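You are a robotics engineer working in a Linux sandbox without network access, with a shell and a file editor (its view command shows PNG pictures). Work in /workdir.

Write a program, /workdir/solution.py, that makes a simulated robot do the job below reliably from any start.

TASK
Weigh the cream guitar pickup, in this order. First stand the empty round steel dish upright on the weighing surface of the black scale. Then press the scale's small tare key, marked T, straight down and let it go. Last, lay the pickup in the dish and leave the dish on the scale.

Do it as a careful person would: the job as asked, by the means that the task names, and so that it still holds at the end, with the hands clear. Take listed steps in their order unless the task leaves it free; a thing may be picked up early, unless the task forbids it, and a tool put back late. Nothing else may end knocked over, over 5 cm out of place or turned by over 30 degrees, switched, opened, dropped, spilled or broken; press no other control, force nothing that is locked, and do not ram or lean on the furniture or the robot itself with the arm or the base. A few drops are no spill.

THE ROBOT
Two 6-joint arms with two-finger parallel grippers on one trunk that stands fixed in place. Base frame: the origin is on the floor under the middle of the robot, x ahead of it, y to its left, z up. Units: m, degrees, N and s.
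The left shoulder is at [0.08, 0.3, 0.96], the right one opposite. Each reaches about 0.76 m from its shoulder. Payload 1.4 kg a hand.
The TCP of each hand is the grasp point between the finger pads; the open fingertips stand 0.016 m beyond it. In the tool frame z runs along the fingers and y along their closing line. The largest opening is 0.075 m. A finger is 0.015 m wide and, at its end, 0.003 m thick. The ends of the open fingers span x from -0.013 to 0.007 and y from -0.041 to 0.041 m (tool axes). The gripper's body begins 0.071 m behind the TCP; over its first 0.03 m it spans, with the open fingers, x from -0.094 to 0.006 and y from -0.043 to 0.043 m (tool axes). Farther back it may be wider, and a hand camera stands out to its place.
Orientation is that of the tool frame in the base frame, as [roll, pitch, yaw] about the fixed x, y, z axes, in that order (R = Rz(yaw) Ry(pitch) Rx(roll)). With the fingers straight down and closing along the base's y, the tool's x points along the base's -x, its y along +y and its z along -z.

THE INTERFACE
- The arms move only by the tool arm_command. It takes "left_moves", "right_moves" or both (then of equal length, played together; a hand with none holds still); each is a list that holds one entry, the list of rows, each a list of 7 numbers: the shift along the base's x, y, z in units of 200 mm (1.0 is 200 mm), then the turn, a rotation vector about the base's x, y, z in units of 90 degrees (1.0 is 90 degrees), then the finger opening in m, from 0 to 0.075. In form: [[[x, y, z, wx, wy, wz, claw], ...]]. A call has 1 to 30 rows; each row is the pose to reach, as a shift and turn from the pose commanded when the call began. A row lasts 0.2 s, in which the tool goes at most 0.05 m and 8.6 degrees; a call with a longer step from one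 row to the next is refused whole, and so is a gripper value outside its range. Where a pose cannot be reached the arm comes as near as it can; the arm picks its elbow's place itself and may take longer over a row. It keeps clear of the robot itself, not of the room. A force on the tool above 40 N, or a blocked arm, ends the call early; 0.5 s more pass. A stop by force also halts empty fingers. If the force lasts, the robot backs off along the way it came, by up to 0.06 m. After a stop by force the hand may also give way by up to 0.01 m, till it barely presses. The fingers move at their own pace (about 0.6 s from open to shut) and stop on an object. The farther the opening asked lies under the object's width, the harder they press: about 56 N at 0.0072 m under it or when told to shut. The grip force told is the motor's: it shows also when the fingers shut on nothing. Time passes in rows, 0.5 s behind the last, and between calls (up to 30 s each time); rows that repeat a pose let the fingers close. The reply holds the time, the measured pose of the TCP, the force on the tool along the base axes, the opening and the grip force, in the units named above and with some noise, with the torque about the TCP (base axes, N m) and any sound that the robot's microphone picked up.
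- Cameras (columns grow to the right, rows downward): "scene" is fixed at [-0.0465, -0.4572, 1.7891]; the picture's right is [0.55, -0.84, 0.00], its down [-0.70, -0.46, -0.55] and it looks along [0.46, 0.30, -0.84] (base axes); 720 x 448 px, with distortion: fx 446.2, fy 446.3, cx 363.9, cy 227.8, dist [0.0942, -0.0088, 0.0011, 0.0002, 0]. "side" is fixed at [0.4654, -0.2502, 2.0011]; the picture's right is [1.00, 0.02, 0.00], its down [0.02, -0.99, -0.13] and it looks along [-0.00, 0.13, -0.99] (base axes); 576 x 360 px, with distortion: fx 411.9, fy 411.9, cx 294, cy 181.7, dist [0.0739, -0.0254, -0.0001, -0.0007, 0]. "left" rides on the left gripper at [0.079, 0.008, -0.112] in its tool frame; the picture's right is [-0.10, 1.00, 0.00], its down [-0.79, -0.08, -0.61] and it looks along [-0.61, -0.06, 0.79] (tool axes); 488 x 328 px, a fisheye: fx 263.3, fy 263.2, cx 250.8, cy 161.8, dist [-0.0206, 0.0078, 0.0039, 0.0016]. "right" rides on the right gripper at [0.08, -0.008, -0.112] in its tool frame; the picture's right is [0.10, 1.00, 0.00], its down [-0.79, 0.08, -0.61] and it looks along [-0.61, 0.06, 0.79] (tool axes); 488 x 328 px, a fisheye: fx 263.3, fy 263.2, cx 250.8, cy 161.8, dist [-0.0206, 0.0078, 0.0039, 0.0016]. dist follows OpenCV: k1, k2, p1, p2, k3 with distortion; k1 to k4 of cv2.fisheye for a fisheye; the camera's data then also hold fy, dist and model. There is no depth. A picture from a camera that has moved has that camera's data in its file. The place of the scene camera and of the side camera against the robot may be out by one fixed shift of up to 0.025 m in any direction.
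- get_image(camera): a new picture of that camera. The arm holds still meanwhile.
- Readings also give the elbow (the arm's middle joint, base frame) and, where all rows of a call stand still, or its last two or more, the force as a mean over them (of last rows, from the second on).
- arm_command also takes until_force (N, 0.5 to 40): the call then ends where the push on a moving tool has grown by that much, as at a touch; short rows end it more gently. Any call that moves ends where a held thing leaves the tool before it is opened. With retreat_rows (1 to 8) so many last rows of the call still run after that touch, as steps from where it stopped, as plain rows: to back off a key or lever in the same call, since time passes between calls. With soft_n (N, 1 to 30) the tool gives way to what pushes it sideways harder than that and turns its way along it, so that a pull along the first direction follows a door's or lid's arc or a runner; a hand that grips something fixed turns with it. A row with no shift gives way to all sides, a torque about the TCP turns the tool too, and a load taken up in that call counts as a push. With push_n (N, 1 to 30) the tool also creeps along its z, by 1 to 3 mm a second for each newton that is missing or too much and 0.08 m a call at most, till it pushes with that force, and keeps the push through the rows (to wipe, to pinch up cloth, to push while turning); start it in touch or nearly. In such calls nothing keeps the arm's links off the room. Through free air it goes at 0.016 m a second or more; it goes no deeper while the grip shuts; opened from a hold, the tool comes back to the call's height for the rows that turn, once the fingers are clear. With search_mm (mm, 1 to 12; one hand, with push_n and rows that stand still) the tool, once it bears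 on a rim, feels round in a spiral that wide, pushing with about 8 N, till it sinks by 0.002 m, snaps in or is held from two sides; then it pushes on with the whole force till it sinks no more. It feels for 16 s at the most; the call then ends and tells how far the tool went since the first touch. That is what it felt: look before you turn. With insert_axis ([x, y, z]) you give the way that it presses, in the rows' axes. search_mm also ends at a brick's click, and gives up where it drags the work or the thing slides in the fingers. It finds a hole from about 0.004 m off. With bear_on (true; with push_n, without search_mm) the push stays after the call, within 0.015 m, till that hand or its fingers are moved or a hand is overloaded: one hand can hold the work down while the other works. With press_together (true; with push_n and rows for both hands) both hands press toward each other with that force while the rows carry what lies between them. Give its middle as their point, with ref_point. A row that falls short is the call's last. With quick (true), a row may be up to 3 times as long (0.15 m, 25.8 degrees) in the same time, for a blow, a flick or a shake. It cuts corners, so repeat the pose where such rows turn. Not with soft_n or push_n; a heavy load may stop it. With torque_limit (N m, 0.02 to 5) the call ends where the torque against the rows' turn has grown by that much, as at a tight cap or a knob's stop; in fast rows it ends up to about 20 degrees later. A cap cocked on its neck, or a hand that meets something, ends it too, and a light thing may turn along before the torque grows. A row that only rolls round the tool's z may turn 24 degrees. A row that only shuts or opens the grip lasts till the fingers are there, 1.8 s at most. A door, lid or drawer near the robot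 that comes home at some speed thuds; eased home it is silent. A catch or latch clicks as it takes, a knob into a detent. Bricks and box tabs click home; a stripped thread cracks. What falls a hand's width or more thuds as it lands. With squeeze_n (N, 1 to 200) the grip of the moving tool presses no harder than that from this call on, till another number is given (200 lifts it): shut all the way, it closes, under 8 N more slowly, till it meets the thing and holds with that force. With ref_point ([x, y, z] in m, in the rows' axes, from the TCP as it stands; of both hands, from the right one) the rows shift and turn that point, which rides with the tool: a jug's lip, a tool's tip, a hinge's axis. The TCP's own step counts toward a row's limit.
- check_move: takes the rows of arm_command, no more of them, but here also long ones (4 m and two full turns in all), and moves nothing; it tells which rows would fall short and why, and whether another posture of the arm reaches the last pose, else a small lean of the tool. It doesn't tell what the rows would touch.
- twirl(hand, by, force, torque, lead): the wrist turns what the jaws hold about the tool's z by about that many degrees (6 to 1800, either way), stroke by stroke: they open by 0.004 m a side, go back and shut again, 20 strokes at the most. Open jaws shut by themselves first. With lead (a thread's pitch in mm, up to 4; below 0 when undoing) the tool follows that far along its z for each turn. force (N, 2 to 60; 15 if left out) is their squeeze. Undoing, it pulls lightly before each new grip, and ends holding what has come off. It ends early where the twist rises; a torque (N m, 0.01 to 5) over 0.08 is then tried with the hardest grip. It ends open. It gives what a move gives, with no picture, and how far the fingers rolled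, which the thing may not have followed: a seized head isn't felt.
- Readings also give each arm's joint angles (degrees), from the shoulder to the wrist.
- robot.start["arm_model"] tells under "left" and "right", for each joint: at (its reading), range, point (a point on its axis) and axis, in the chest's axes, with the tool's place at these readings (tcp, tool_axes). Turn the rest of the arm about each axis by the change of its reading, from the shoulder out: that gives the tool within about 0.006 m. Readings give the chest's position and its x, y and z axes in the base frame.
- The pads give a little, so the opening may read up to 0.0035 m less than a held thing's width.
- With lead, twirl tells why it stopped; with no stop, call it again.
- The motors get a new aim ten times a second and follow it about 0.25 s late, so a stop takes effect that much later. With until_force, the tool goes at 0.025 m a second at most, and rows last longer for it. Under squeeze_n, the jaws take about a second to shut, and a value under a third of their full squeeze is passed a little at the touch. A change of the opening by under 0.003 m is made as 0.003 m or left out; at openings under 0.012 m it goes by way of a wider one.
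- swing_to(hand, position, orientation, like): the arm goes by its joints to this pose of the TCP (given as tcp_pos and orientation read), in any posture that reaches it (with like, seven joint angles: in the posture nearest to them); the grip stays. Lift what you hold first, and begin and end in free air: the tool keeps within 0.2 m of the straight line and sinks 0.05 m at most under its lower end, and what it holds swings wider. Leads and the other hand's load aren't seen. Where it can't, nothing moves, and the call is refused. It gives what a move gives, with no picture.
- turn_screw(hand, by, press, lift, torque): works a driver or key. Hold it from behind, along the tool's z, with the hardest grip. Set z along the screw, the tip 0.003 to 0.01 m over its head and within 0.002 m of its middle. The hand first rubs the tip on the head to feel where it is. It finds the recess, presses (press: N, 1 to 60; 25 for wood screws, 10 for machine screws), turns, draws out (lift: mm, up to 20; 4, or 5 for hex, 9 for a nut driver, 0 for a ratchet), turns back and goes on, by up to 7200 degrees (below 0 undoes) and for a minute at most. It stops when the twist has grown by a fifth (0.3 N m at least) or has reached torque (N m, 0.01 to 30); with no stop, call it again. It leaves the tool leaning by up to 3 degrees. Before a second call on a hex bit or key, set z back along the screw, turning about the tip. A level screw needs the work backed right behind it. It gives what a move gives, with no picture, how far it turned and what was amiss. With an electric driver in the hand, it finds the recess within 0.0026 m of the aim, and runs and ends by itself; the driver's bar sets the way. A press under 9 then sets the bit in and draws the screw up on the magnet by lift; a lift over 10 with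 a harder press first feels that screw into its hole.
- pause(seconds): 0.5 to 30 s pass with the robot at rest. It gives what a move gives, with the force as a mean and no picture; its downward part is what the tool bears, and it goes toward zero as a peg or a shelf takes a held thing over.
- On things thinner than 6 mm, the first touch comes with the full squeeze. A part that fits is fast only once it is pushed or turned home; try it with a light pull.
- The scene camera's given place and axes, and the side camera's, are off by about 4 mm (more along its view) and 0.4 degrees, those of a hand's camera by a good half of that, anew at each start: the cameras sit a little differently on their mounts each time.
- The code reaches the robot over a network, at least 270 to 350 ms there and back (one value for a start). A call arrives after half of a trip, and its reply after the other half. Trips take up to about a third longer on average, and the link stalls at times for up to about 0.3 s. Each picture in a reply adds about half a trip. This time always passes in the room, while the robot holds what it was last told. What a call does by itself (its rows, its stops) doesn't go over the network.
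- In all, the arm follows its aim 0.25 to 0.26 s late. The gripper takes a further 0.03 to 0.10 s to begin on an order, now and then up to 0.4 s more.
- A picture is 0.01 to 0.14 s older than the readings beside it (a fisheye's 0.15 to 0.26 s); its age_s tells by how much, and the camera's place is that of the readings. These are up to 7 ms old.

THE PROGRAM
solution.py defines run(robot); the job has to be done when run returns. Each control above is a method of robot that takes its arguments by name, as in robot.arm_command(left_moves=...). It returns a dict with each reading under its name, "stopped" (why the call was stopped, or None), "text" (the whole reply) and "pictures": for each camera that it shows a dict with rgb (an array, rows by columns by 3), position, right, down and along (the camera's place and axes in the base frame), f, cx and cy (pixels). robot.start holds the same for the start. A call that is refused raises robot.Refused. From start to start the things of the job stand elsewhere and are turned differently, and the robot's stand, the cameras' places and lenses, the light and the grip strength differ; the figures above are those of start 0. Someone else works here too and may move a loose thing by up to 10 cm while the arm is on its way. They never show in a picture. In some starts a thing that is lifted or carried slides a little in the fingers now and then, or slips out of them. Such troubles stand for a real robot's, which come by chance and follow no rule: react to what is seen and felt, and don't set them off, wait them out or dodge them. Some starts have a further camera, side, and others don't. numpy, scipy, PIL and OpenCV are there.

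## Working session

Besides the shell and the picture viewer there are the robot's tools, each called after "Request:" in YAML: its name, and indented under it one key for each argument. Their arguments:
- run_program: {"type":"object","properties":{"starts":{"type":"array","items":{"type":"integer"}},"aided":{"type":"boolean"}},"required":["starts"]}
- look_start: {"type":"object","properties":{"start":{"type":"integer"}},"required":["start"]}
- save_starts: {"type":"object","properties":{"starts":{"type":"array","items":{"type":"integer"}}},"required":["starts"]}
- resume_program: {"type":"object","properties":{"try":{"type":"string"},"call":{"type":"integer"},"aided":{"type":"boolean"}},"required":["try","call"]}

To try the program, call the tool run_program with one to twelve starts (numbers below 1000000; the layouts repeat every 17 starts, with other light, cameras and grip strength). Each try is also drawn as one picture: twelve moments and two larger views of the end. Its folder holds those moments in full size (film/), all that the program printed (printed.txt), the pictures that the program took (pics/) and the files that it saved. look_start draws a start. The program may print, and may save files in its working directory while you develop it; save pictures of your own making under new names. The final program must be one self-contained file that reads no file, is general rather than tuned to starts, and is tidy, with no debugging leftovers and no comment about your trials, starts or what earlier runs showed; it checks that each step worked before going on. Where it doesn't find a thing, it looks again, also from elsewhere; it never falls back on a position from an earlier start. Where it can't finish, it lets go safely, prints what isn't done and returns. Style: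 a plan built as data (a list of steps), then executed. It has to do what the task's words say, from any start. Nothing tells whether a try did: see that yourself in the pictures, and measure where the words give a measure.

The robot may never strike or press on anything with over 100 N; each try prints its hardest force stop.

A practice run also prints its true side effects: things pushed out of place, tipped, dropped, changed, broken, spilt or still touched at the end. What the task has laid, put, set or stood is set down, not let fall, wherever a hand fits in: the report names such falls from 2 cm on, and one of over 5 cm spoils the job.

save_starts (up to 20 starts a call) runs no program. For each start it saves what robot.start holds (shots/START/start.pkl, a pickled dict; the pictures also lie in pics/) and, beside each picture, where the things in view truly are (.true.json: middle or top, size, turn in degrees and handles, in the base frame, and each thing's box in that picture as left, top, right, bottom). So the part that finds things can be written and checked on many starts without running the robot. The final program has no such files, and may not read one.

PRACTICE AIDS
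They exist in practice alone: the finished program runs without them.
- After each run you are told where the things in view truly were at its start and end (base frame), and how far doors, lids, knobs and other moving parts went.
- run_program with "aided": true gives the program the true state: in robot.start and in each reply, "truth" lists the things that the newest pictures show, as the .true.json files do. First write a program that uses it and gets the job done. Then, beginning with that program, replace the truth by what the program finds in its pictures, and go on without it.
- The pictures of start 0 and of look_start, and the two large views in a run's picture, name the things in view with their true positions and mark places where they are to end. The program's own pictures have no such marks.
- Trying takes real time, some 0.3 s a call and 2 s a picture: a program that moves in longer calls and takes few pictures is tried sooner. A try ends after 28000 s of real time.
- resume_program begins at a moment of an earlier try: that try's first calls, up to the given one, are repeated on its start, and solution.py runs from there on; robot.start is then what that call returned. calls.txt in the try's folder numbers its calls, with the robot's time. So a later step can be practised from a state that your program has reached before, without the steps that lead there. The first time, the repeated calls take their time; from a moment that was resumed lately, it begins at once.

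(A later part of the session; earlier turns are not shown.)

```bash
cd /workdir/dev; ls; cat build.sh; wc -l p*.py; cat p1_head.py
```

```text
brief.sh
build.sh
cam.py
core0.py
debug.py
e1.py
e2.py
e3.py
e4.py
e5.py
ed.py
err.pkl
errm.py
explore2.py
explore_head.py
fing.py
fing2.py
hook_drop.py
hook_low.py
hook_tumble.py
kin.py
lag.py
lib.py
mount.py
o1.py
o2.py
o3.py
old1
old2
old3
old4
old5
p1_head.py
p2_vision.py
p3_calibration.py
p4_arm.py
p5_room.py
p6_eyes.py
p7_steps.py
reach1.py
sfit.py
sheet.py
t_16.py
t_cal.py
t_chan.py
t_crop.py
t_disp.py
t_fall.py
t_fixed.py
t_fp.py
t_fpd.py
t_h.py
t_hold.py
t_hold2.py
t_map.py
t_map2.py
t_moved.py
t_one.py
t_pf.py
t_plan.py
t_pm.py
t_poles.py
t_set.py
t_set2.py
t_sh.py
t_sh2.py
t_sh3.py
t_sh4.py
t_sight.py
t_solid.py
t_solid2.py
t_stiff.py
t_y.py
tri.py
x_lag.py
x_lag2.py
z1.py
z2.py
z3.py
#!/bin/bash
cd /workdir/dev
cat p1_head.py p2_vision.py p3_calibration.py p4_arm.py p5_room.py p6_eyes.py p7_steps.py > /workdir/solution.py
[ "$1" = final ] || cat debug.py >> /workdir/solution.py
python3 -m py_compile /workdir/solution.py && wc -l /workdir/solution.py
  229 p1_head.py
  310 p2_vision.py
  141 p3_calibration.py
  149 p4_arm.py
  236 p5_room.py
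  173 p6_eyes.py
  252 p7_steps.py
 1490 total
"""Weigh the guitar pickup: dish onto the scale, press the tare key, pickup into the dish.

The fixed cameras give a first idea of where things are; the hand camera measures them.
The scale serves as a calibration target for the arm, whose readings are some degrees off.
Tool poses are chosen from candidates by reach and clearance. PLAN, at the end, lists the steps.
Units are metres, degrees and newtons; a thing's pose is that of the middle of its foot.
"""
import copy
from collections import namedtuple

import cv2
import numpy as np
from scipy.spatial.transform import Rotation

HAND = "right"
FIXED_CAMERAS = ("scene", "side")
BENCH_HEIGHT = 0.90  # nominal; the calibration measures it
BENCH_MIDDLE, BENCH_HALF = np.array([0.58, -0.22, BENCH_HEIGHT]), np.array([0.18, 0.42])  # the part within reach
WAITING_PLACE = np.array([0.40, -0.35, 1.03])  # of the hand, in front of the bench
NEAR_DEPTH = 0.62  # up to here the bench's front is free

# The scale, with x from its display toward its back.
SCALE_HALF = np.array([0.110, 0.085])
SCALE_HEIGHT = 0.018
SCALE_CORNER = 0.020
DISPLAY_MIDDLE = np.array([-0.0861, 0.0, SCALE_HEIGHT])
DISPLAY_HALF = np.array([0.01235, 0.0308])
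KEY_TOP = np.array([-0.086, -0.055, SCALE_HEIGHT + 0.003])
PAN_MIDDLE = np.array([0.018, 0.0, SCALE_HEIGHT])

# The dish, a flared bowl on a narrower foot, as circles of (radius, height).
DISH_RIM, DISH_FLOOR, DISH_FOOT = np.array([[0.0735, 0.042], [0.063, 0.012], [0.045, 0.0]])
DISH_WALL = np.array([0.0705, 0.042])  # the wall's top, under the rim's lip
DISH_FLARE = np.degrees(np.arctan2(*(DISH_WALL - DISH_FLOOR)))
DISH_INSIDE = 0.014  # the height at which a thing lies in it

PICKUP_HALF = np.array([0.034, 0.018])
PICKUP_HEIGHT = 0.018
PICKUP_TABS = 0.0415  # from the middle to the end of a mounting tab
POLE_PITCH = 0.0102

# The hand, in tool axes. A finger's y counts outward from its pad.
WIDE_OPEN = 0.075
FINGER_BACK = np.array([[0.007, 0.0023, 0.0134], [0.007, 0.0069, -0.0124], [0.007, 0.0253, -0.057]])
FINGER_FRONT = np.array([[-0.0077, 0.0, 0.0134], [-0.0481, 0.0, -0.045]])
FINGER_SECTIONS = [((-0.006, 0.007), (0, 0.003), (0.016,)), ((-0.026, 0.007), (0, 0.007), (-0.0124,)),
                   ((-0.056, 0.007), (0, 0.025), (-0.057,))]
FINGERTIP = np.array([0.005, 0.0, 0.016])
BODY = (-0.094, -0.044, 0.006), (-0.055, 0, 0.055), (-0.057, -0.10)
CAMERA = (0.066, 0.096), (-0.023, 0.007), (-0.10, -0.13)
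CAMERA_STALK = (0.02, 0.04), (-0.015, 0.01), (-0.10, -0.13)
WRIST = (-0.15, -0.08, -0.01), (-0.035, 0.035), (-0.14, -0.21)  # does not roll with the tool

# How the things are handled.
# A grip: the opening on the way in, the gaps that mean a hold, how much wider it lets go, and the load.
Grip = namedtuple("Grip", "name opening least_gap most_gap release weight")
BY_WALL = Grip("dish", 0.04, 0.001, 0.008, 0.025, 2.5)
BY_SIDES = Grip("pickup", 0.058, 0.031, 0.040, 0.011, 1.2)
BY_ENDS = Grip("pickup", WIDE_OPEN, 0.060, 0.072, 0.011, 1.2)
BY_FACES = Grip("pickup", 0.05, 0.013, 0.024, 0.011, 1.2)
HOVER = 0.05  # the hand looks again from this far above its goal
JUST_ABOVE = 0.022  # and pauses this far above it
CARRY = 0.04  # the height of a carried thing over the bench
KEY_FORCE = 5.0  # added after the click, to take the key all the way down

ORIGIN = np.zeros(3)
X_AXIS, Y_AXIS, UP = np.eye(3)
FINGERS_DOWN = np.diag([-1.0, 1.0, -1.0])


class Trouble(Exception):
    """A step did not work out."""


# ---------------------------------------------------------------- geometry

def unit(v):
    v = np.asarray(v, float)
    return v / np.maximum(np.linalg.norm(v, axis=-1, keepdims=True), 1e-12)


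def turn(axis, degrees):
    """Rotation matrices about one axis, for one angle or an array of angles."""
    x, y, z = unit(axis)
    k = np.array([[0, -z, y], [z, 0, -x], [-y, x, 0]])
    a = np.radians(degrees)[..., None, None]
    return np.eye(3) + np.sin(a) * k + (1 - np.cos(a)) * (k @ k)


def from_rotvec(degrees):
    return Rotation.from_rotvec(degrees, degrees=True).as_matrix()


def to_rotvec(R):
    return Rotation.from_matrix(R).as_rotvec(degrees=True)


def apply(R, v):
    return (R @ np.asarray(v, float)[..., None])[..., 0]


def transposed(R):
    return np.swapaxes(R, -1, -2)


def angle_about(axis, a, b):
    """The signed angle that turns a to b about the axis."""
    return np.degrees(np.arctan2(np.cross(a, b) @ axis, (a * b).sum(-1) - (a @ axis) * (b @ axis)))


def wrapped(degrees, period=360.0):
    return (degrees + period / 2) % period - period / 2


def flat_distance(a, b):
    return np.linalg.norm((a - b)[..., :2], axis=-1)


def grid(*axes):
    """Every combination of the given values, as one flat array for each axis."""
    return [values.ravel() for values in np.meshgrid(*(np.array(a, float) for a in axes), indexing="ij")]


def lattice(spans):
    return np.stack(grid(*spans), -1)


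class Pose(namedtuple("Pose", "p R")):
    """A position and an orientation, or arrays of them."""

    def __matmul__(self, other):
        return Pose(self.at(other.p), self.R @ other.R)

    def at(self, point):
        return self.p + apply(self.R, point)

    def carry(self, points):
        """A whole set of points as each pose places it."""
        return self.p[..., None, :] + points @ transposed(self.R)

    def local(self, points):
        return (points - self.p) @ self.R

    def inverse(self):
        return Pose(-apply(transposed(self.R), self.p), transposed(self.R))

    def shifted(self, by):
        p = self.p + by
        return Pose(p, np.broadcast_to(self.R, p.shape + (3,)))

    def take(self, index):
        return Pose(self.p[index], self.R[index])

    @property
    def yaw(self):
        return np.degrees(np.arctan2(self.R[..., 1, 0], self.R[..., 0, 0]))

    @property
    def tilt(self):
        return np.degrees(np.arccos(np.clip(self.R[..., 2, 2], -1, 1)))


def standing(x, y, z, yaw):
    x, y, z, yaw = np.broadcast_arrays(x, y, z, yaw)
    return Pose(np.stack([x, y, z], -1).astype(float), turn(UP, yaw))


def offset(six):
    """The pose made of a shift and a rotation vector."""
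    return Pose(six[..., :3], from_rotvec(six[..., 3:]))


class Chain:
    """Forward and inverse kinematics of the arm, for single poses or arrays of them."""

    LEAST_BEND = 14  # a straighter elbow is hard to control

    def __init__(self, start):
        model = start["arm_model"][HAND]
        chest, axes = np.array(start["chest position"]), np.array(start["chest axes"])
        used = [i for i, axis in enumerate(model["axis"]) if np.linalg.norm(axis) > 0.5]
        self.at = np.array(model["at"])[used]
        self.low, self.high = np.array(model["range"])[used].T
        self.points = chest + np.array(model["point"])[used] @ axes
        self.axes = unit(np.array(model["axis"])[used] @ axes)
        self.tool = Pose(chest + np.array(model["tcp"]) @ axes,
                         from_rotvec(to_rotvec((np.array(model["tool_axes"]) @ axes).T)))
        self.wrist = self.points[5] + self.axes[5] * ((self.points[4] - self.points[5]) @ self.axes[5])
        self.upper, self.lower = np.diff(self.points[1:4], axis=0)
        self.straight = self.at[2] - angle_about(self.axes[1], self.upper, self.lower)  # the elbow's reading
        self.low[2] = self.straight + self.LEAST_BEND / 2

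    def bearing(self, point):
        """The direction in which a point lies from the arm's foot."""
        return angle_about(UP, X_AXIS, point - self.points[0])

    def links(self, q):
        """The motion of each link from the model's posture to the joint angles q."""
        moved = [Pose(np.zeros(3), np.eye(3))]
        for i, (point, axis) in enumerate(zip(self.points, self.axes)):
            step = turn(axis, q[..., i] - self.at[i])
            moved.append(moved[-1] @ Pose(point - apply(step, point), step))
        return moved[1:]

    def forward(self, q):
        return self.links(q)[-1] @ self.tool

    def inverse(self, pose, offsets=0.0):
        """Joint angles for tool poses, and the degrees left to the nearest limit (below 0: out of reach)."""
        pt, ax = self.points, self.axes
        total = pose.R @ self.tool.R.T
        wrist = pose.p + apply(total, self.wrist - self.tool.p) - pt[0]
        swing = angle_about(ax[0], self.wrist - pt[0], wrist)
        back = turn(ax[0], -swing)
        total, wrist = back @ total, apply(back, wrist) + pt[0]
        along = apply(total, ax[5])
        rest = angle_about(ax[4], ax[1], ax[5])
        yaw = np.sign(rest) * np.degrees(np.arccos(np.clip(along @ ax[1], -1, 1))) - rest
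        pitch = angle_about(ax[1], apply(turn(ax[4], yaw), ax[5]), along)
        pitched = turn(ax[1], pitch)
        roll = angle_about(ax[5], ax[4], apply(transposed(pitched @ turn(ax[4], yaw)) @ total, ax[4]))
        span = wrist - apply(pitched, self.wrist - pt[3]) - pt[1]
        u, v = np.linalg.norm(self.upper), np.linalg.norm(self.lower)
        bend = np.degrees(np.arccos(np.clip(((span * span).sum(-1) - u * u - v * v) / (2 * u * v), -1, 1)))
        elbow = self.straight + bend - self.at[2]
        shoulder = angle_about(ax[1], self.upper + apply(turn(ax[1], elbow), self.lower), span)
        q = wrapped(self.at + np.stack([swing, shoulder, elbow, pitch - shoulder - elbow, yaw, roll], -1) - offsets)
        spare = np.minimum(q - self.low, self.high - q).min(-1)
        return q, np.minimum(spare, (q[..., 2] - self.straight - self.LEAST_BEND) / 3)
```

```bash
cd /workdir/dev; cat p2_vision.py
```

```text
# ---------------------------------------------------------------- pictures

class Lens:
    """A camera's projection: a pinhole with distortion, or a fisheye."""

    def __init__(self, picture):
        self.focal = np.array([picture["f"], picture.get("fy", picture["f"])])
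        self.middle = np.array([picture["cx"], picture["cy"]])
        self.dist = np.array(picture.get("dist", np.zeros(5)), float)
        self.fisheye = picture.get("model") == "fisheye"

    def pixels(self, points):
        """Where points given in the camera's axes appear."""
        x, y, z = np.moveaxis(points, -1, 0)
        k = self.dist
        if self.fisheye:
            r = np.hypot(x, y) + 1e-12
            a = np.arctan2(r, z)
            gain = a * np.polyval([k[3], k[2], k[1], k[0], 1], a * a) / r
            u, v = x * gain, y * gain
        else:
            x, y = x / np.maximum(z, 1e-3), y / np.maximum(z, 1e-3)
            r2 = np.minimum(x * x + y * y, 2)
            gain = np.polyval([k[4], k[1], k[0], 1], r2)
            u = x * gain + 2 * k[2] * x * y + k[3] * (r2 + 2 * x * x)
            v = y * gain + 2 * k[3] * x * y + k[2] * (r2 + 2 * y * y)
        return np.stack([u, v], -1) * self.focal + self.middle


def given_pose(picture):
    axes = np.array([picture["right"], picture["down"], picture["along"]]).T
    return Pose(np.array(picture["position"]), from_rotvec(to_rotvec(axes)))


def sample(image, uv):
    """The image's values at an array of pixel positions; 0 outside it."""
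    flat = np.clip(uv, -9, 9999).astype(np.float32).reshape(-1, uv.shape[-2], 2)
    return cv2.remap(image, flat, None, cv2.INTER_LINEAR).reshape(uv.shape[:-1] + image.shape[2:])


def blurred(image, sigma):
    return cv2.GaussianBlur(image, (0, 0), sigma)


class View:
    """A picture, the pose it was taken from, and the images that the searches work on."""

    def __init__(self, picture, pose=None):
        self.lens = Lens(picture)
        self.pose = given_pose(picture) if pose is None else pose
        rgb = picture["rgb"].astype(np.float32)
        self.grey = blurred(rgb.mean(2), 0.6)
        self.cream = blurred(np.log(np.maximum(rgb[..., 0] + rgb[..., 1] - rgb[..., 2], 0) + 60), 0.6)
        smooth = blurred(np.log(rgb + 25), 0.8)
        self.tint = np.dstack([smooth @ np.float32([1, 1, -2]), smooth.mean(2) / 3])  # yellowness and lightness
        gy, gx = np.gradient(smooth, axis=(0, 1))
        tensor = blurred(np.dstack([(gx * gx - gy * gy).mean(2), 2 * (gx * gy).mean(2),
                                    (gx * gx + gy * gy).mean(2)]), 0.8)
        strength = np.sqrt(tensor[..., 2:]) + 1e-6
        self.edges = tensor[..., :2] / (strength * (strength + 0.025))  # doubled direction, length 0 to 1
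        self.free = cv2.erode((blurred(rgb.max(2), 1.0) > 4).astype(np.float32), np.ones((7, 7)),
                              borderType=cv2.BORDER_CONSTANT, borderValue=0)

    def project(self, points):
        return self.lens.pixels(self.pose.local(points))

    def hide(self, points):
        """Leave out what lies behind the convex body with these corners."""
        hull = cv2.convexHull(self.project(points).astype(np.int32))
        cv2.fillConvexPoly(self.free, hull, 0)
        cv2.polylines(self.free, [hull], True, 0, 9)

    def sees(self, uv):
        return sample(self.free, uv) > 0.99


def maximise(score, x, spread, rounds=9, tries=160):
    """Climb a score that takes many parameter rows at once; returns the best row and its score."""
    rng = np.random.default_rng(0)
    best, shape = np.array(x, float), np.diag(np.array(spread, float))
    for _ in range(rounds):
        rows = np.vstack([best, best + rng.standard_normal((tries, len(best))) @ shape.T])
        values = score(rows)
        order = np.argsort(-values)
        best, top = rows[order[0]], values[order[0]]
        good = rows[order[:tries // 10]] - best
        shape = np.linalg.cholesky(0.7 * good.T @ good / len(good) + 0.1 * shape @ shape.T)
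    return best, top


def refine(finder, view, expected, play, pivot=ORIGIN):
    """(score, pose) of the best match near a pose, which may be off by the play: a shift and a turn about the pivot."""
    def poses(rows):
        change = offset(rows * play)
        return expected @ change.shifted(pivot - apply(change.R, pivot))

    row, score = maximise(lambda rows: finder.score(view, poses(rows)) - 0.002 * (rows * rows).sum(-1),
                          np.zeros(6), np.ones(6), rounds=14, tries=200)
    return score, poses(row)


def best_first(hits):
    return sorted(hits, key=lambda hit: -hit[0])


def peaks(values, radius, count):
    """Indices of the highest local maxima of a 2D array."""
    values = values.astype(np.float32)
    local = (values >= cv2.dilate(values, np.ones((2 * radius + 1,) * 2))) & (values > 0)
    return sorted(map(tuple, np.argwhere(local)), key=lambda i: -values[i])[:count]


def area(middle, half, step, z):
    """A level, square grid of points."""
    steps = np.arange(-half, half + step / 2, step)
    x, y = np.meshgrid(middle[0] + steps, middle[1] + steps)
    return np.stack([x, y, np.full_like(x, z)], -1)


def box_distance(points, half, corner=0.0):
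    """Signed distance from a box about the origin, in as many dimensions as half has."""
    d = np.abs(points[..., :len(half)]) - half + corner
    return np.linalg.norm(np.maximum(d, 0), axis=-1) + np.minimum(d.max(-1), 0) - corner


def trials(reach, steps, yaws):
    """Rows of x, y and yaw to try at a light spot, which may lie off the middle of the patch by the reach."""
    x, y, yaws = grid(*(np.arange(-most, most + 1e-6, step) for most, step in zip(reach, steps)), yaws)
    return np.column_stack([apply(turn(UP, yaws), np.stack([x, y, 0 * x], -1))[:, :2], yaws])


def correlation(weights, actual, expected):
    """Weighted correlation over (channels, points), lowered where the picture is pale or much weight is missing."""
    share = weights.sum(-1)
    w = (weights / (share[..., None] + 1e-9))[..., None, :]
    a, b = (v - (w * v).sum(-1, keepdims=True) for v in (actual, expected))
    aa, ab, bb = ((w * product).sum((-2, -1)) for product in (a * a, a * b, b * b))
    return ab / np.sqrt((aa + 0.04 ** 2) * (bb + 0.03 ** 2)) * np.minimum(1, share / 0.7)


def find_at_spots(finder, view, image, middle, half, z):
    """(score, pose) of the likely places within a square: the finder's anchor is tried at the image's light spots."""
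    points = area(middle, half, 0.003, z + finder.anchor[2])
    uv = view.project(points)
    seen, shade = view.sees(uv).astype(np.float32), sample(image, uv)
    inner, outer = (blurred(shade * seen, s) / (blurred(seen, s) + 1e-6) for s in (3.5, 10))

    def poses(rows):
        placed = standing(rows[..., 0], rows[..., 1], z, rows[..., 2])
        return placed.shifted(-apply(placed.R, finder.anchor * [1, 1, 0]))

    found = []
    for i in peaks((inner - outer - 0.03) * seen, 7, 4 + int(30 * half)):
        rows = np.append(points[i][:2], 0) + finder.trials
        values = finder.score(view, poses(rows))
        if values.max() > 0.35:
            best, value = maximise(lambda r: finder.score(view, poses(r)), rows[values.argmax()], [0.004, 0.004, 6],
                                   rounds=7, tries=80)
            found.append((value, poses(best)))
    return found


class Pattern:
    """The light and dark of a thing's flat top, round one light patch (the anchor)."""

    def __init__(self, points, shades, weights, anchor=None, trials=None):
        used = weights > 0
        self.points, self.shades, self.weights = points[used], shades[used], weights[used] / weights.sum()
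        self.anchor, self.trials = anchor, trials

    def score(self, view, poses):
        uv = view.project(poses.carry(self.points))
        return correlation(self.weights * view.sees(uv), sample(view.cream, uv)[..., None, :], self.shades)

    def find(self, view, middle, half, z):
        """(score, pose) of the likely places within a square, for a thing standing at height z."""
        return find_at_spots(self, view, view.cream, middle, half, z)


def scale_pattern(laden):
    """A pale display on a black slab; when laden, without the part that the dish may hide."""
    points = area([0, 0], 0.126, 0.006, SCALE_HEIGHT).reshape(-1, 3)
    body = box_distance(points, SCALE_HALF, SCALE_CORNER)
    display = box_distance(points - DISPLAY_MIDDLE, DISPLAY_HALF)
    shades = np.where(display < 0, 1.0, np.where(body < 0, 0.0, 0.5))
    weights = np.where(display < 0.012, 8.0, 1.0) * (body < 0.016)
    if laden:
        weights *= points[:, 0] < DISPLAY_MIDDLE[0] + 0.028
    return Pattern(points, shades, weights, DISPLAY_MIDDLE, trials((0.007, 0.014), (0.007, 0.007), range(-72, 73, 8)))


def bobbin_pattern():
    """The pickup's two cream bobbins side by side, each with six dark poles."""
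    half = PICKUP_HALF[1] / 2
    x, y = grid((np.arange(-12, 12) + 0.5) * POLE_PITCH / 3, (np.arange(-8, 8) + 0.5) * half / 2.5)
    points = np.stack([x, y, np.full_like(x, PICKUP_HEIGHT)], -1)
    bobbin = box_distance(np.stack([x, np.abs(y) - half], -1), np.array([PICKUP_HALF[0], half]), half)
    pole = (np.abs(x) < 3 * POLE_PITCH) & (np.hypot(x % POLE_PITCH - POLE_PITCH / 2, np.abs(y) - half) < 0.002)
    shades = np.where(pole, 0.4, np.clip(0.5 - bobbin / 0.002, 0, 1))
    shades[(np.abs(y) < half / 2) & (np.abs(x) < PICKUP_HALF[0] - half)] = 1.0
    return Pattern(points, shades, 1.0 * (bobbin < 0.007), UP * PICKUP_HEIGHT,
                   trials((0.021, 0.007), (0.007, 0.007), range(0, 180, 12)))


def pole_pattern():
    """Only the pickup's twelve poles, against the cream between them."""
    step, y = grid(range(-5, 6), np.array([-1, -0.4, 0.4, 1]) * PICKUP_HALF[1] / 2)
    in_row = np.abs(y) > PICKUP_HALF[1] / 3
    points = np.stack([step * POLE_PITCH / 2, y, np.full_like(y, PICKUP_HEIGHT)], -1)
    return Pattern(points, 1.0 - in_row * (step % 2), 1.0 + in_row)


class PickupFace:
    """The pickup is found by its bobbins; from near by, its poles tell it from other light patches."""

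    BOBBINS, POLES = bobbin_pattern(), pole_pattern()

    def score(self, view, poses):
        return (self.BOBBINS.score(view, poses) + self.POLES.score(view, poses)) / 2

    def find(self, view, middle, half, z):
        hits = self.BOBBINS.find(view, middle, half, z)
        if view.lens.fisheye:
            hits = [refine(self, view, pose, [0.003, 0.003, 0, 0, 0, 2]) for score, pose in hits if score > 0.5]
        return hits


class PickupBlock:
    """The pickup rolled about its length, as a fall may leave it: a block in layers of brass, black and cream."""

    HALF = np.append(PICKUP_HALF, PICKUP_HEIGHT / 2)
    LAYERS = np.array([-0.008, -0.006, 0.005, 0.007])  # from its middle
    TINTS = (0.55, 0.05, 0.05, 0.35), (-0.07, -0.25, -0.25, 0.04)  # of the layers, against the bench

    def __init__(self, roll):
        self.anchor = UP * np.abs(turn(X_AXIS, roll) @ self.HALF)
        self.block = Pose(self.anchor, turn(X_AXIS, roll))
        self.points = self.anchor + lattice([np.linspace(-0.064, 0.064, 27), np.linspace(-0.04, 0.04, 37), (0,)])
        self.trials = trials((0.02, 0.014), (0.01, 0.0035), range(0, 360, 10))

    def score(self, view, poses):
        """How well the picture agrees with the layers that rays from the camera meet, for each pose."""
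        eye = (poses @ self.block).inverse().at(view.pose.p)[..., None, :]
        rays = self.block.local(self.points) - eye
        low, high = (-self.HALF - eye) / rays, (self.HALF - eye) / rays
        enter, leave = np.minimum(low, high).max(-1), np.maximum(low, high).min(-1)
        covered, near = np.clip(0.5 + 50 * (leave - enter), 0, 1), np.clip(1.5 + 8 * (leave - enter), 1e-6, 1)
        layer = eye[..., 2] + enter * rays[..., 2]
        expected = np.stack([covered * np.interp(layer, self.LAYERS, tints) for tints in self.TINTS], -2)
        uv = view.project(poses.carry(self.points))
        weights = view.sees(uv) * near / near.sum(-1, keepdims=True)
        return correlation(weights, transposed(sample(view.tint, uv)), expected)

    def find(self, view, middle, half, z):
        return find_at_spots(self, view, view.tint[..., 0].copy(), middle, half, z)


def ring(radius, z, count):
    a = np.linspace(0, 2 * np.pi, count, endpoint=False)
    return np.stack([radius * np.cos(a), radius * np.sin(a), np.full(count, z)], -1)


class DishOutline:
    """The dish is known by two circles: its rim, and the edge of its floor."""

    @staticmethod
    def score(view, poses, count=48):
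        """How well edges in the picture run along the two circles, for each pose."""
        eye = poses.inverse().at(view.pose.p)[..., None, :]
        total = weight = 0
        for circle in (DISH_RIM, DISH_FLOOR):
            points = ring(*circle, count)
            uv = view.project(poses.carry(points))
            tx, ty = np.moveaxis(unit(np.roll(uv, -1, -2) - np.roll(uv, 1, -2)), -1, 0)
            edge = sample(view.edges, uv)
            seen = view.sees(uv)
            if circle is DISH_FLOOR:
                share = (DISH_RIM[1] - circle[1]) / np.maximum(eye[..., 2:] - circle[1], 1e-3)
                seen &= np.linalg.norm((points + (eye - points) * share)[..., :2], axis=-1) < DISH_WALL[0]
            total = total + (seen * (edge[..., 0] * (ty * ty - tx * tx) - edge[..., 1] * 2 * tx * ty)).sum(-1)
            weight = weight + seen.sum(-1)
        return total / np.maximum(weight, 1.1 * count)

    def find(self, view, middle, half, z, R=np.eye(3)):
        """(score, pose) of the likely places within a square, for a dish with its foot at height z."""
        def score(places, count=48):
            eye = (view.pose.p - places) @ R
            steep = flat_distance(eye, ORIGIN) < 3.7 * (eye[..., 2] - DISH_RIM[1])  # edge-on, any line would match
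            return steep * self.score(view, Pose(places, R), count)

        points = area(middle, half, 0.003 if view.lens.fisheye else 0.005, z)
        found = []
        for i in peaks(np.array([score(row, 24) for row in points]), 5, 4):
            best, value = maximise(lambda rows: score(np.insert(rows, 2, z, axis=1)), points[i][:2], [0.004, 0.004],
                                   rounds=5, tries=60)
            found.append((value, Pose(np.append(best, z), R)))
        return found

    def find_fallen(self, view, middle, half, z):
        """Like find, for a dish that has slipped and now leans or lies on what it fell onto."""
        postures = [(turn(UP, yaw) @ turn(X_AXIS, tilt), DISH_FOOT[0] * np.radians(tilt))
                    for yaw, tilt in zip(*grid(range(0, 360, 30), (11, 19)))] + [(np.eye(3), PICKUP_HEIGHT)]
        hits = best_first(hit for R, lift in postures for hit in self.find(view, middle, half, z + lift, R))
        refined = [refine(self, view, pose, [0.003, 0.003, 0.002, 2, 2, 0]) for _, pose in hits[:4]]
        return [(0.85 * score, pose) for score, pose in refined]  # with more freedom, more things match


SCALE, LADEN_SCALE, PICKUP, DISH = scale_pattern(False), scale_pattern(True), PickupFace(), DishOutline()
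```

```bash
cd /workdir/dev; cat p3_calibration.py p4_arm.py
```

```text
# ---------------------------------------------------------------- calibration

Edges = namedtuple("Edges", "points tangents bright")  # bright: the direction toward the lighter side


def edges_along(lines, fractions):
    """Edge points on straight lines, each line given as (start, end, direction of the lighter side)."""
    rows = [(a + t * (b - a), unit(b - a), bright) for a, b, bright in lines for t in fractions]
    return Edges(*np.array(rows, float).transpose(1, 0, 2))


def box_sides(middle, half, corner, outward):
    """The four straight sides of a level box with round corners."""
    lines = []
    for across, along in ((X_AXIS, Y_AXIS), (Y_AXIS, X_AXIS), (-X_AXIS, Y_AXIS), (-Y_AXIS, X_AXIS)):
        centre, reach = middle + across * np.append(half, 0), along * np.append(half - corner, 0)
        lines.append((centre - reach, centre + reach, outward * across))
    return lines


def finger_edges(opening):
    lines = []
    for side in (-1, 1):
        back, front = ((c + Y_AXIS * opening / 2) * [1, side, 1] for c in (FINGER_BACK, FINGER_FRONT))
        outward = side * Y_AXIS
        lines += [(back[0], back[1], outward), (back[1], back[2], outward), (front[0], front[1], -outward)]
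    return edges_along(lines, np.linspace(0.12, 0.75, 7))


DISPLAY_EDGES = edges_along(box_sides(DISPLAY_MIDDLE, DISPLAY_HALF, 0.003, -1), np.linspace(0, 1, 9))
OUTLINE_EDGES = edges_along(box_sides(UP * SCALE_HEIGHT, SCALE_HALF, SCALE_CORNER, 1), np.linspace(0, 1, 16))


def find_edges(view, placed, edges, reach):
    """Search some pixels across each edge; returns the pixels, the normals and which edges were found."""
    uv = view.lens.pixels(placed.at(edges.points))
    tangent = unit(view.lens.pixels(placed.at(edges.points + 1e-3 * edges.tangents)) - uv)
    normal = tangent[:, ::-1] * [-1, 1]
    lighter = view.lens.pixels(placed.at(edges.points + 1e-3 * edges.bright)) - uv
    normal *= np.sign((lighter * normal).sum(-1, keepdims=True))
    steps = np.arange(-reach, reach + 0.01, 0.25)
    across = uv[:, None] + steps[:, None] * normal[:, None]
    profile = np.mean([sample(view.grey, across + k * tangent[:, None]) for k in (-1.5, 0, 1.5)], axis=0)
    slope = cv2.GaussianBlur(np.gradient(profile, 0.25, axis=1), (0, 0), 2, sigmaY=0.01)
    best = slope.argmax(1)
    uv = uv + steps[best, None] * normal
    return uv, normal, (slope.max(1) > 4) & (best > 0) & (best < len(steps) - 1) & view.sees(uv)


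class Calibration:
    """A Kalman filter for what lies between the arm's readings and what its camera sees.

    Its state: the joints' offsets, the error of the camera's mount, the scale's x, y, z and yaw,
    and the slack that the offsets leave unexplained in the present posture.
    """

    JOINTS, MOUNT, SCALE, SLACK = slice(0, 6), slice(6, 12), slice(12, 16), slice(16, 22)
    SPREAD = np.array([1.5] * 6 + [0.003] * 3 + [0.3] * 3 + [0.05, 0.05, 0.004, 20] + [0.001] * 3 + [0.25] * 3)
    PIXEL_NOISE = 0.6

    def __init__(self, chain, mount):
        self.chain, self.given_mount = chain, mount
        self.state = np.zeros(len(self.SPREAD))
        self.state[self.SCALE] = [0, 0, BENCH_HEIGHT, 0]
        self.covariance = np.diag(self.SPREAD ** 2)

    def mount(self, state):
        return self.given_mount @ offset(state[..., self.MOUNT])

    def tool(self, joints, state):
        return self.chain.forward(joints + state[..., self.JOINTS]) @ offset(state[..., self.SLACK])

    def camera(self, joints, state):
        return self.tool(joints, state) @ self.mount(state)

    def scale(self, state):
        return standing(*np.moveaxis(state[..., self.SCALE], -1, 0))

    def forget(self, part, value):
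        """Begin anew with a part of the state."""
        part = np.arange(len(self.state))[part]
        self.state[part] = value
        self.covariance[part, :] = self.covariance[:, part] = 0
        self.covariance[part, part] = self.SPREAD[part] ** 2

    def fit(self, view, placed, rounds, state):
        """Match edges to the picture; placed(state) gives their frame in the camera's axes.

        Returns the new state, its covariance and the number of edge points that agree with it.
        """
        prior, steps = np.linalg.inv(self.covariance), self.SPREAD * 1e-3
        for edges, reach in rounds:
            uv, normal, found = find_edges(view, placed(state), edges, reach)
            for _ in range(4):
                trials = placed(state + np.vstack([0 * steps, np.diag(steps)]))
                misses = ((view.lens.pixels(trials.carry(edges.points)) - uv) * normal).sum(-1)
                miss, slopes = misses[0], (misses[1:] - misses[0]) / steps[:, None]
                weighted = slopes * found / (1 + (miss / max(0.5, reach / 5)) ** 2) / self.PIXEL_NOISE ** 2
                information = prior + weighted @ slopes.T
                state = state - np.linalg.solve(information, weighted @ miss + prior @ (state - self.state))
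        return state, np.linalg.inv(information), int((found & (np.abs(miss) < 1)).sum())

    def learn_mount(self, view, opening):
        """The outline of the open fingers tells how the camera sits on the hand."""
        edges = finger_edges(opening)
        state, covariance, agreeing = self.fit(view, lambda s: self.mount(s).inverse(),
                                               [(edges, reach) for reach in (8, 5, 3, 2)], self.state)
        if agreeing > 0.6 * len(edges.points):
            self.state, self.covariance = state, covariance
        return agreeing > 0.6 * len(edges.points)

    def learn_scale(self, view, joints, guess):
        """Match the scale's display and outline, which lie about at the guess; tells whether that worked."""
        eye = guess.local(view.pose.p)
        averted = ((OUTLINE_EDGES.points - eye) * OUTLINE_EDGES.bright).sum(-1) > 0.01
        both = Edges(*(np.vstack([a, b[averted]]) for a, b in zip(DISPLAY_EDGES, OUTLINE_EDGES)))
        rounds = [(DISPLAY_EDGES, 6), (DISPLAY_EDGES, 4)] + [(both, reach) for reach in (14, 8, 4, 2)]
        start = self.state.copy()
        start[self.SCALE] = [*guess.p, guess.yaw]
        moved = copy.deepcopy(self)
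        moved.forget(self.SCALE.start + np.array([0, 1, 3]), [*guess.p[:2], guess.yaw])
        for belief in (self, moved):
            state, covariance, agreeing = belief.fit(
                view, lambda s: self.camera(joints, s).inverse() @ self.scale(s), rounds, start)
            change = state - belief.state
            if agreeing >= 30 and change @ np.linalg.solve(belief.covariance, change) < 40:
                self.state, self.covariance = state, covariance
                return True
        return False


def display_shows_weight(view, scale):
    """Whether the text is as wide as several digits and not a lone 0; None if the view does not show it."""
    down, along = np.meshgrid(np.linspace(-0.75, 0.75, 14), np.linspace(-0.85, 0.85, 35))
    uv = view.project(scale.at(DISPLAY_MIDDLE + np.stack([down, along, 0 * down], -1) * np.append(DISPLAY_HALF, 0)))
    if not view.sees(uv).all():
        return None
    ink, outer = sample(view.grey, uv).std(1), np.abs(along[:, 0]) > 0.62
    return bool(ink[outer].mean() > 0.5 * ink[~outer].mean())


# ---------------------------------------------------------------- the arm

SHARES = np.linspace(0, 1, 25)[1:, None]  # of a way, at which it is worked out


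def finger_sections(opening, side):
    return [(lattice(section) + Y_AXIS * opening / 2) * [1, side, 1] for section in FINGER_SECTIONS]


def hand_parts(opening):
    """The corners of the convex parts of the hand that its camera sees."""
    fingers = [finger_sections(opening, side) for side in (-1, 1)]
    return [np.vstack(finger[i:i + 2]) for finger in fingers for i in (0, 1)] + [lattice(BODY)]


def hand_points(opening):
    """Points all over the hand, for judging clearance."""
    fingers = [finger_sections(opening, side) for side in (-1, 1)]
    edges = [np.linspace(finger[i], finger[i + 1], 7).reshape(-1, 3) for finger in fingers for i in (0, 1)]
    return np.vstack(edges + [lattice(part) for part in (BODY, CAMERA, CAMERA_STALK)])


def between(a, b):
    """Poses on the straight way from a to b."""
    return Pose(a.p + SHARES * (b.p - a.p), from_rotvec(SHARES * to_rotvec(b.R @ a.R.T)) @ a.R)


def apart(a, b):
    """The distance and the angle between poses."""
    cosine = (np.sum(a.R * b.R, axis=(-1, -2)) - 1) / 2
    return np.linalg.norm(a.p - b.p, axis=-1), np.degrees(np.arccos(np.clip(cosine, -1, 1)))


class Arm:
    """The working arm, in true poses: the calibration turns them into readings and back.

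    Its joints are soft and come to rest off their aim, so the aim leads by their friction, and by a trim for the load.
    """

    ROWS = 28
    FRICTION = np.array([0.14, 0.58, 0.3, 0.3, 0.3, 0.24])  # the degrees by which each joint trails
    SOFTNESS = np.array([0.75, 0.75, 0.75, 3.5, 4, 4])  # degrees for each newton metre
    MOST_TRIM = np.array([2, 4, 5, 6, 3, 2])

    def __init__(self, robot):
        self.robot, self.reading = robot, robot.start
        self.chain = Chain(robot.start)
        mount = self.read_pose.inverse() @ given_pose(robot.start["pictures"][HAND])
        self.calibration = Calibration(self.chain, mount)
        self.aim = self.wanted = self.joints
        self.trim, self.opening = np.zeros(6), WIDE_OPEN

    @property
    def read_pose(self):
        angles = self.reading[HAND + "_orientation"]
        return Pose(np.array(self.reading[HAND + "_tcp_pos"]),
                    Rotation.from_euler("xyz", angles, degrees=True).as_matrix())

    @property
    def joints(self):
        return self.chain.inverse(self.read_pose)[0]

    @property
    def pose(self):
        return self.calibration.tool(self.joints, self.calibration.state)

    @property
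    def goal(self):
        """The pose to which the tool was last sent."""
        return self.calibration.tool(self.wanted, self.calibration.state)

    @property
    def camera(self):
        return self.calibration.camera(self.joints, self.calibration.state)

    @property
    def gap(self):
        return self.reading[HAND + "_finger_gap"]

    def solve(self, poses):
        """The joint readings at which the tool has these poses, and the degrees left to a limit."""
        state = self.calibration.state
        return self.chain.inverse(poses @ offset(state[Calibration.SLACK]).inverse(), state[Calibration.JOINTS])

    def trim_for(self, pose, force):
        """The trim with which the tool at this pose exerts a force."""
        chain = self.chain
        torques = [apply(link.R, axis) @ np.cross(pose.p - link.at(point), force)
                   for link, point, axis in zip(chain.links(self.solve(pose)[0]), chain.points, chain.axes)]
        return self.SOFTNESS * torques

    def command(self, aims):
        """One call: a row for each set of joint angles, then two at rest."""
        now, poses = self.chain.forward(self.aim), self.chain.forward(np.vstack([aims, aims[[-1, -1]]]))
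        rows = np.column_stack([(poses.p - now.p) / 0.2, to_rotvec(poses.R @ now.R.T) / 90,
                                np.full(len(poses.p), self.opening)])
        try:
            self.reading = self.robot.arm_command(**{HAND + "_moves": [rows.tolist()]})
        except self.robot.Refused as refusal:
            raise Trouble(f"the move was refused: {refusal}") from None
        self.aim = aims[-1]
        if self.reading["stopped"] or "out of reach" in self.reading["text"]:
            self.aim, self.wanted, self.trim = self.joints, self.joints, np.zeros(6)
            raise Trouble(f"the move ended early: {self.reading['stopped'] or 'out of reach'}")

    def follow(self, poses, step=0.025, trim=None):
        """Go along poses by at most a step a row, while the trim changes to the one given."""
        wanted, before = self.solve(poses)[0], self.trim
        self.trim = np.clip(before if trim is None else trim, -self.MOST_TRIM, self.MOST_TRIM)
        lead = self.FRICTION * np.clip((wanted[-1] - self.joints) / 0.1, -1, 1)
        way = wanted + lead + np.linspace(before, self.trim, len(wanted) + 1)[1:]
        way = np.vstack([self.aim, np.clip(way, self.chain.low + 1.5, self.chain.high - 1.5)])
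        distances, angles = apart(self.chain.forward(way[:-1]), self.chain.forward(way[1:]))
        progress = np.append(0, np.cumsum(np.maximum(distances, angles / 200) / step + 1e-6))
        marks = np.linspace(0, progress[-1], int(progress[-1]) + 2)[1:]
        aims = np.column_stack([np.interp(marks, progress, angle) for angle in way.T])
        self.wanted = wanted[-1]
        for first in range(0, len(aims), self.ROWS):
            self.command(aims[first:first + self.ROWS])

    def move(self, goal, step=0.012, trim=None):
        """Go straight to a pose."""
        self.follow(between(self.goal, goal), step, trim)

    def settle(self, goal, tolerance=0.002, tries=4, most=np.inf):
        """Go straight to a pose and trim away a sag of at most so much; returns the distance that remains."""
        self.move(goal, 0.006)
        for _ in range(tries):
            distance, angle = apart(self.pose, goal)
            if max(distance, angle / 1000) < tolerance or distance > most:
                break
            self.move(goal, trim=self.trim + (self.solve(goal)[0] - self.joints) * min(1, 0.01 / distance))
        return apart(self.pose, goal)[0]

    def lower(self, depth):
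        """Aim lower; tells whether the tool followed."""
        height = self.pose.p[2]
        self.move(self.goal.shifted(-UP * depth), depth / 2)
        return height - self.pose.p[2] > depth / 3

    def relax(self):
        """Aim at where the tool is, so that it neither presses nor springs away."""
        self.move(self.pose, trim=np.zeros(6))

    def grip(self, opening):
        self.opening = opening
        self.command(np.tile(self.aim, (3, 1)))
```

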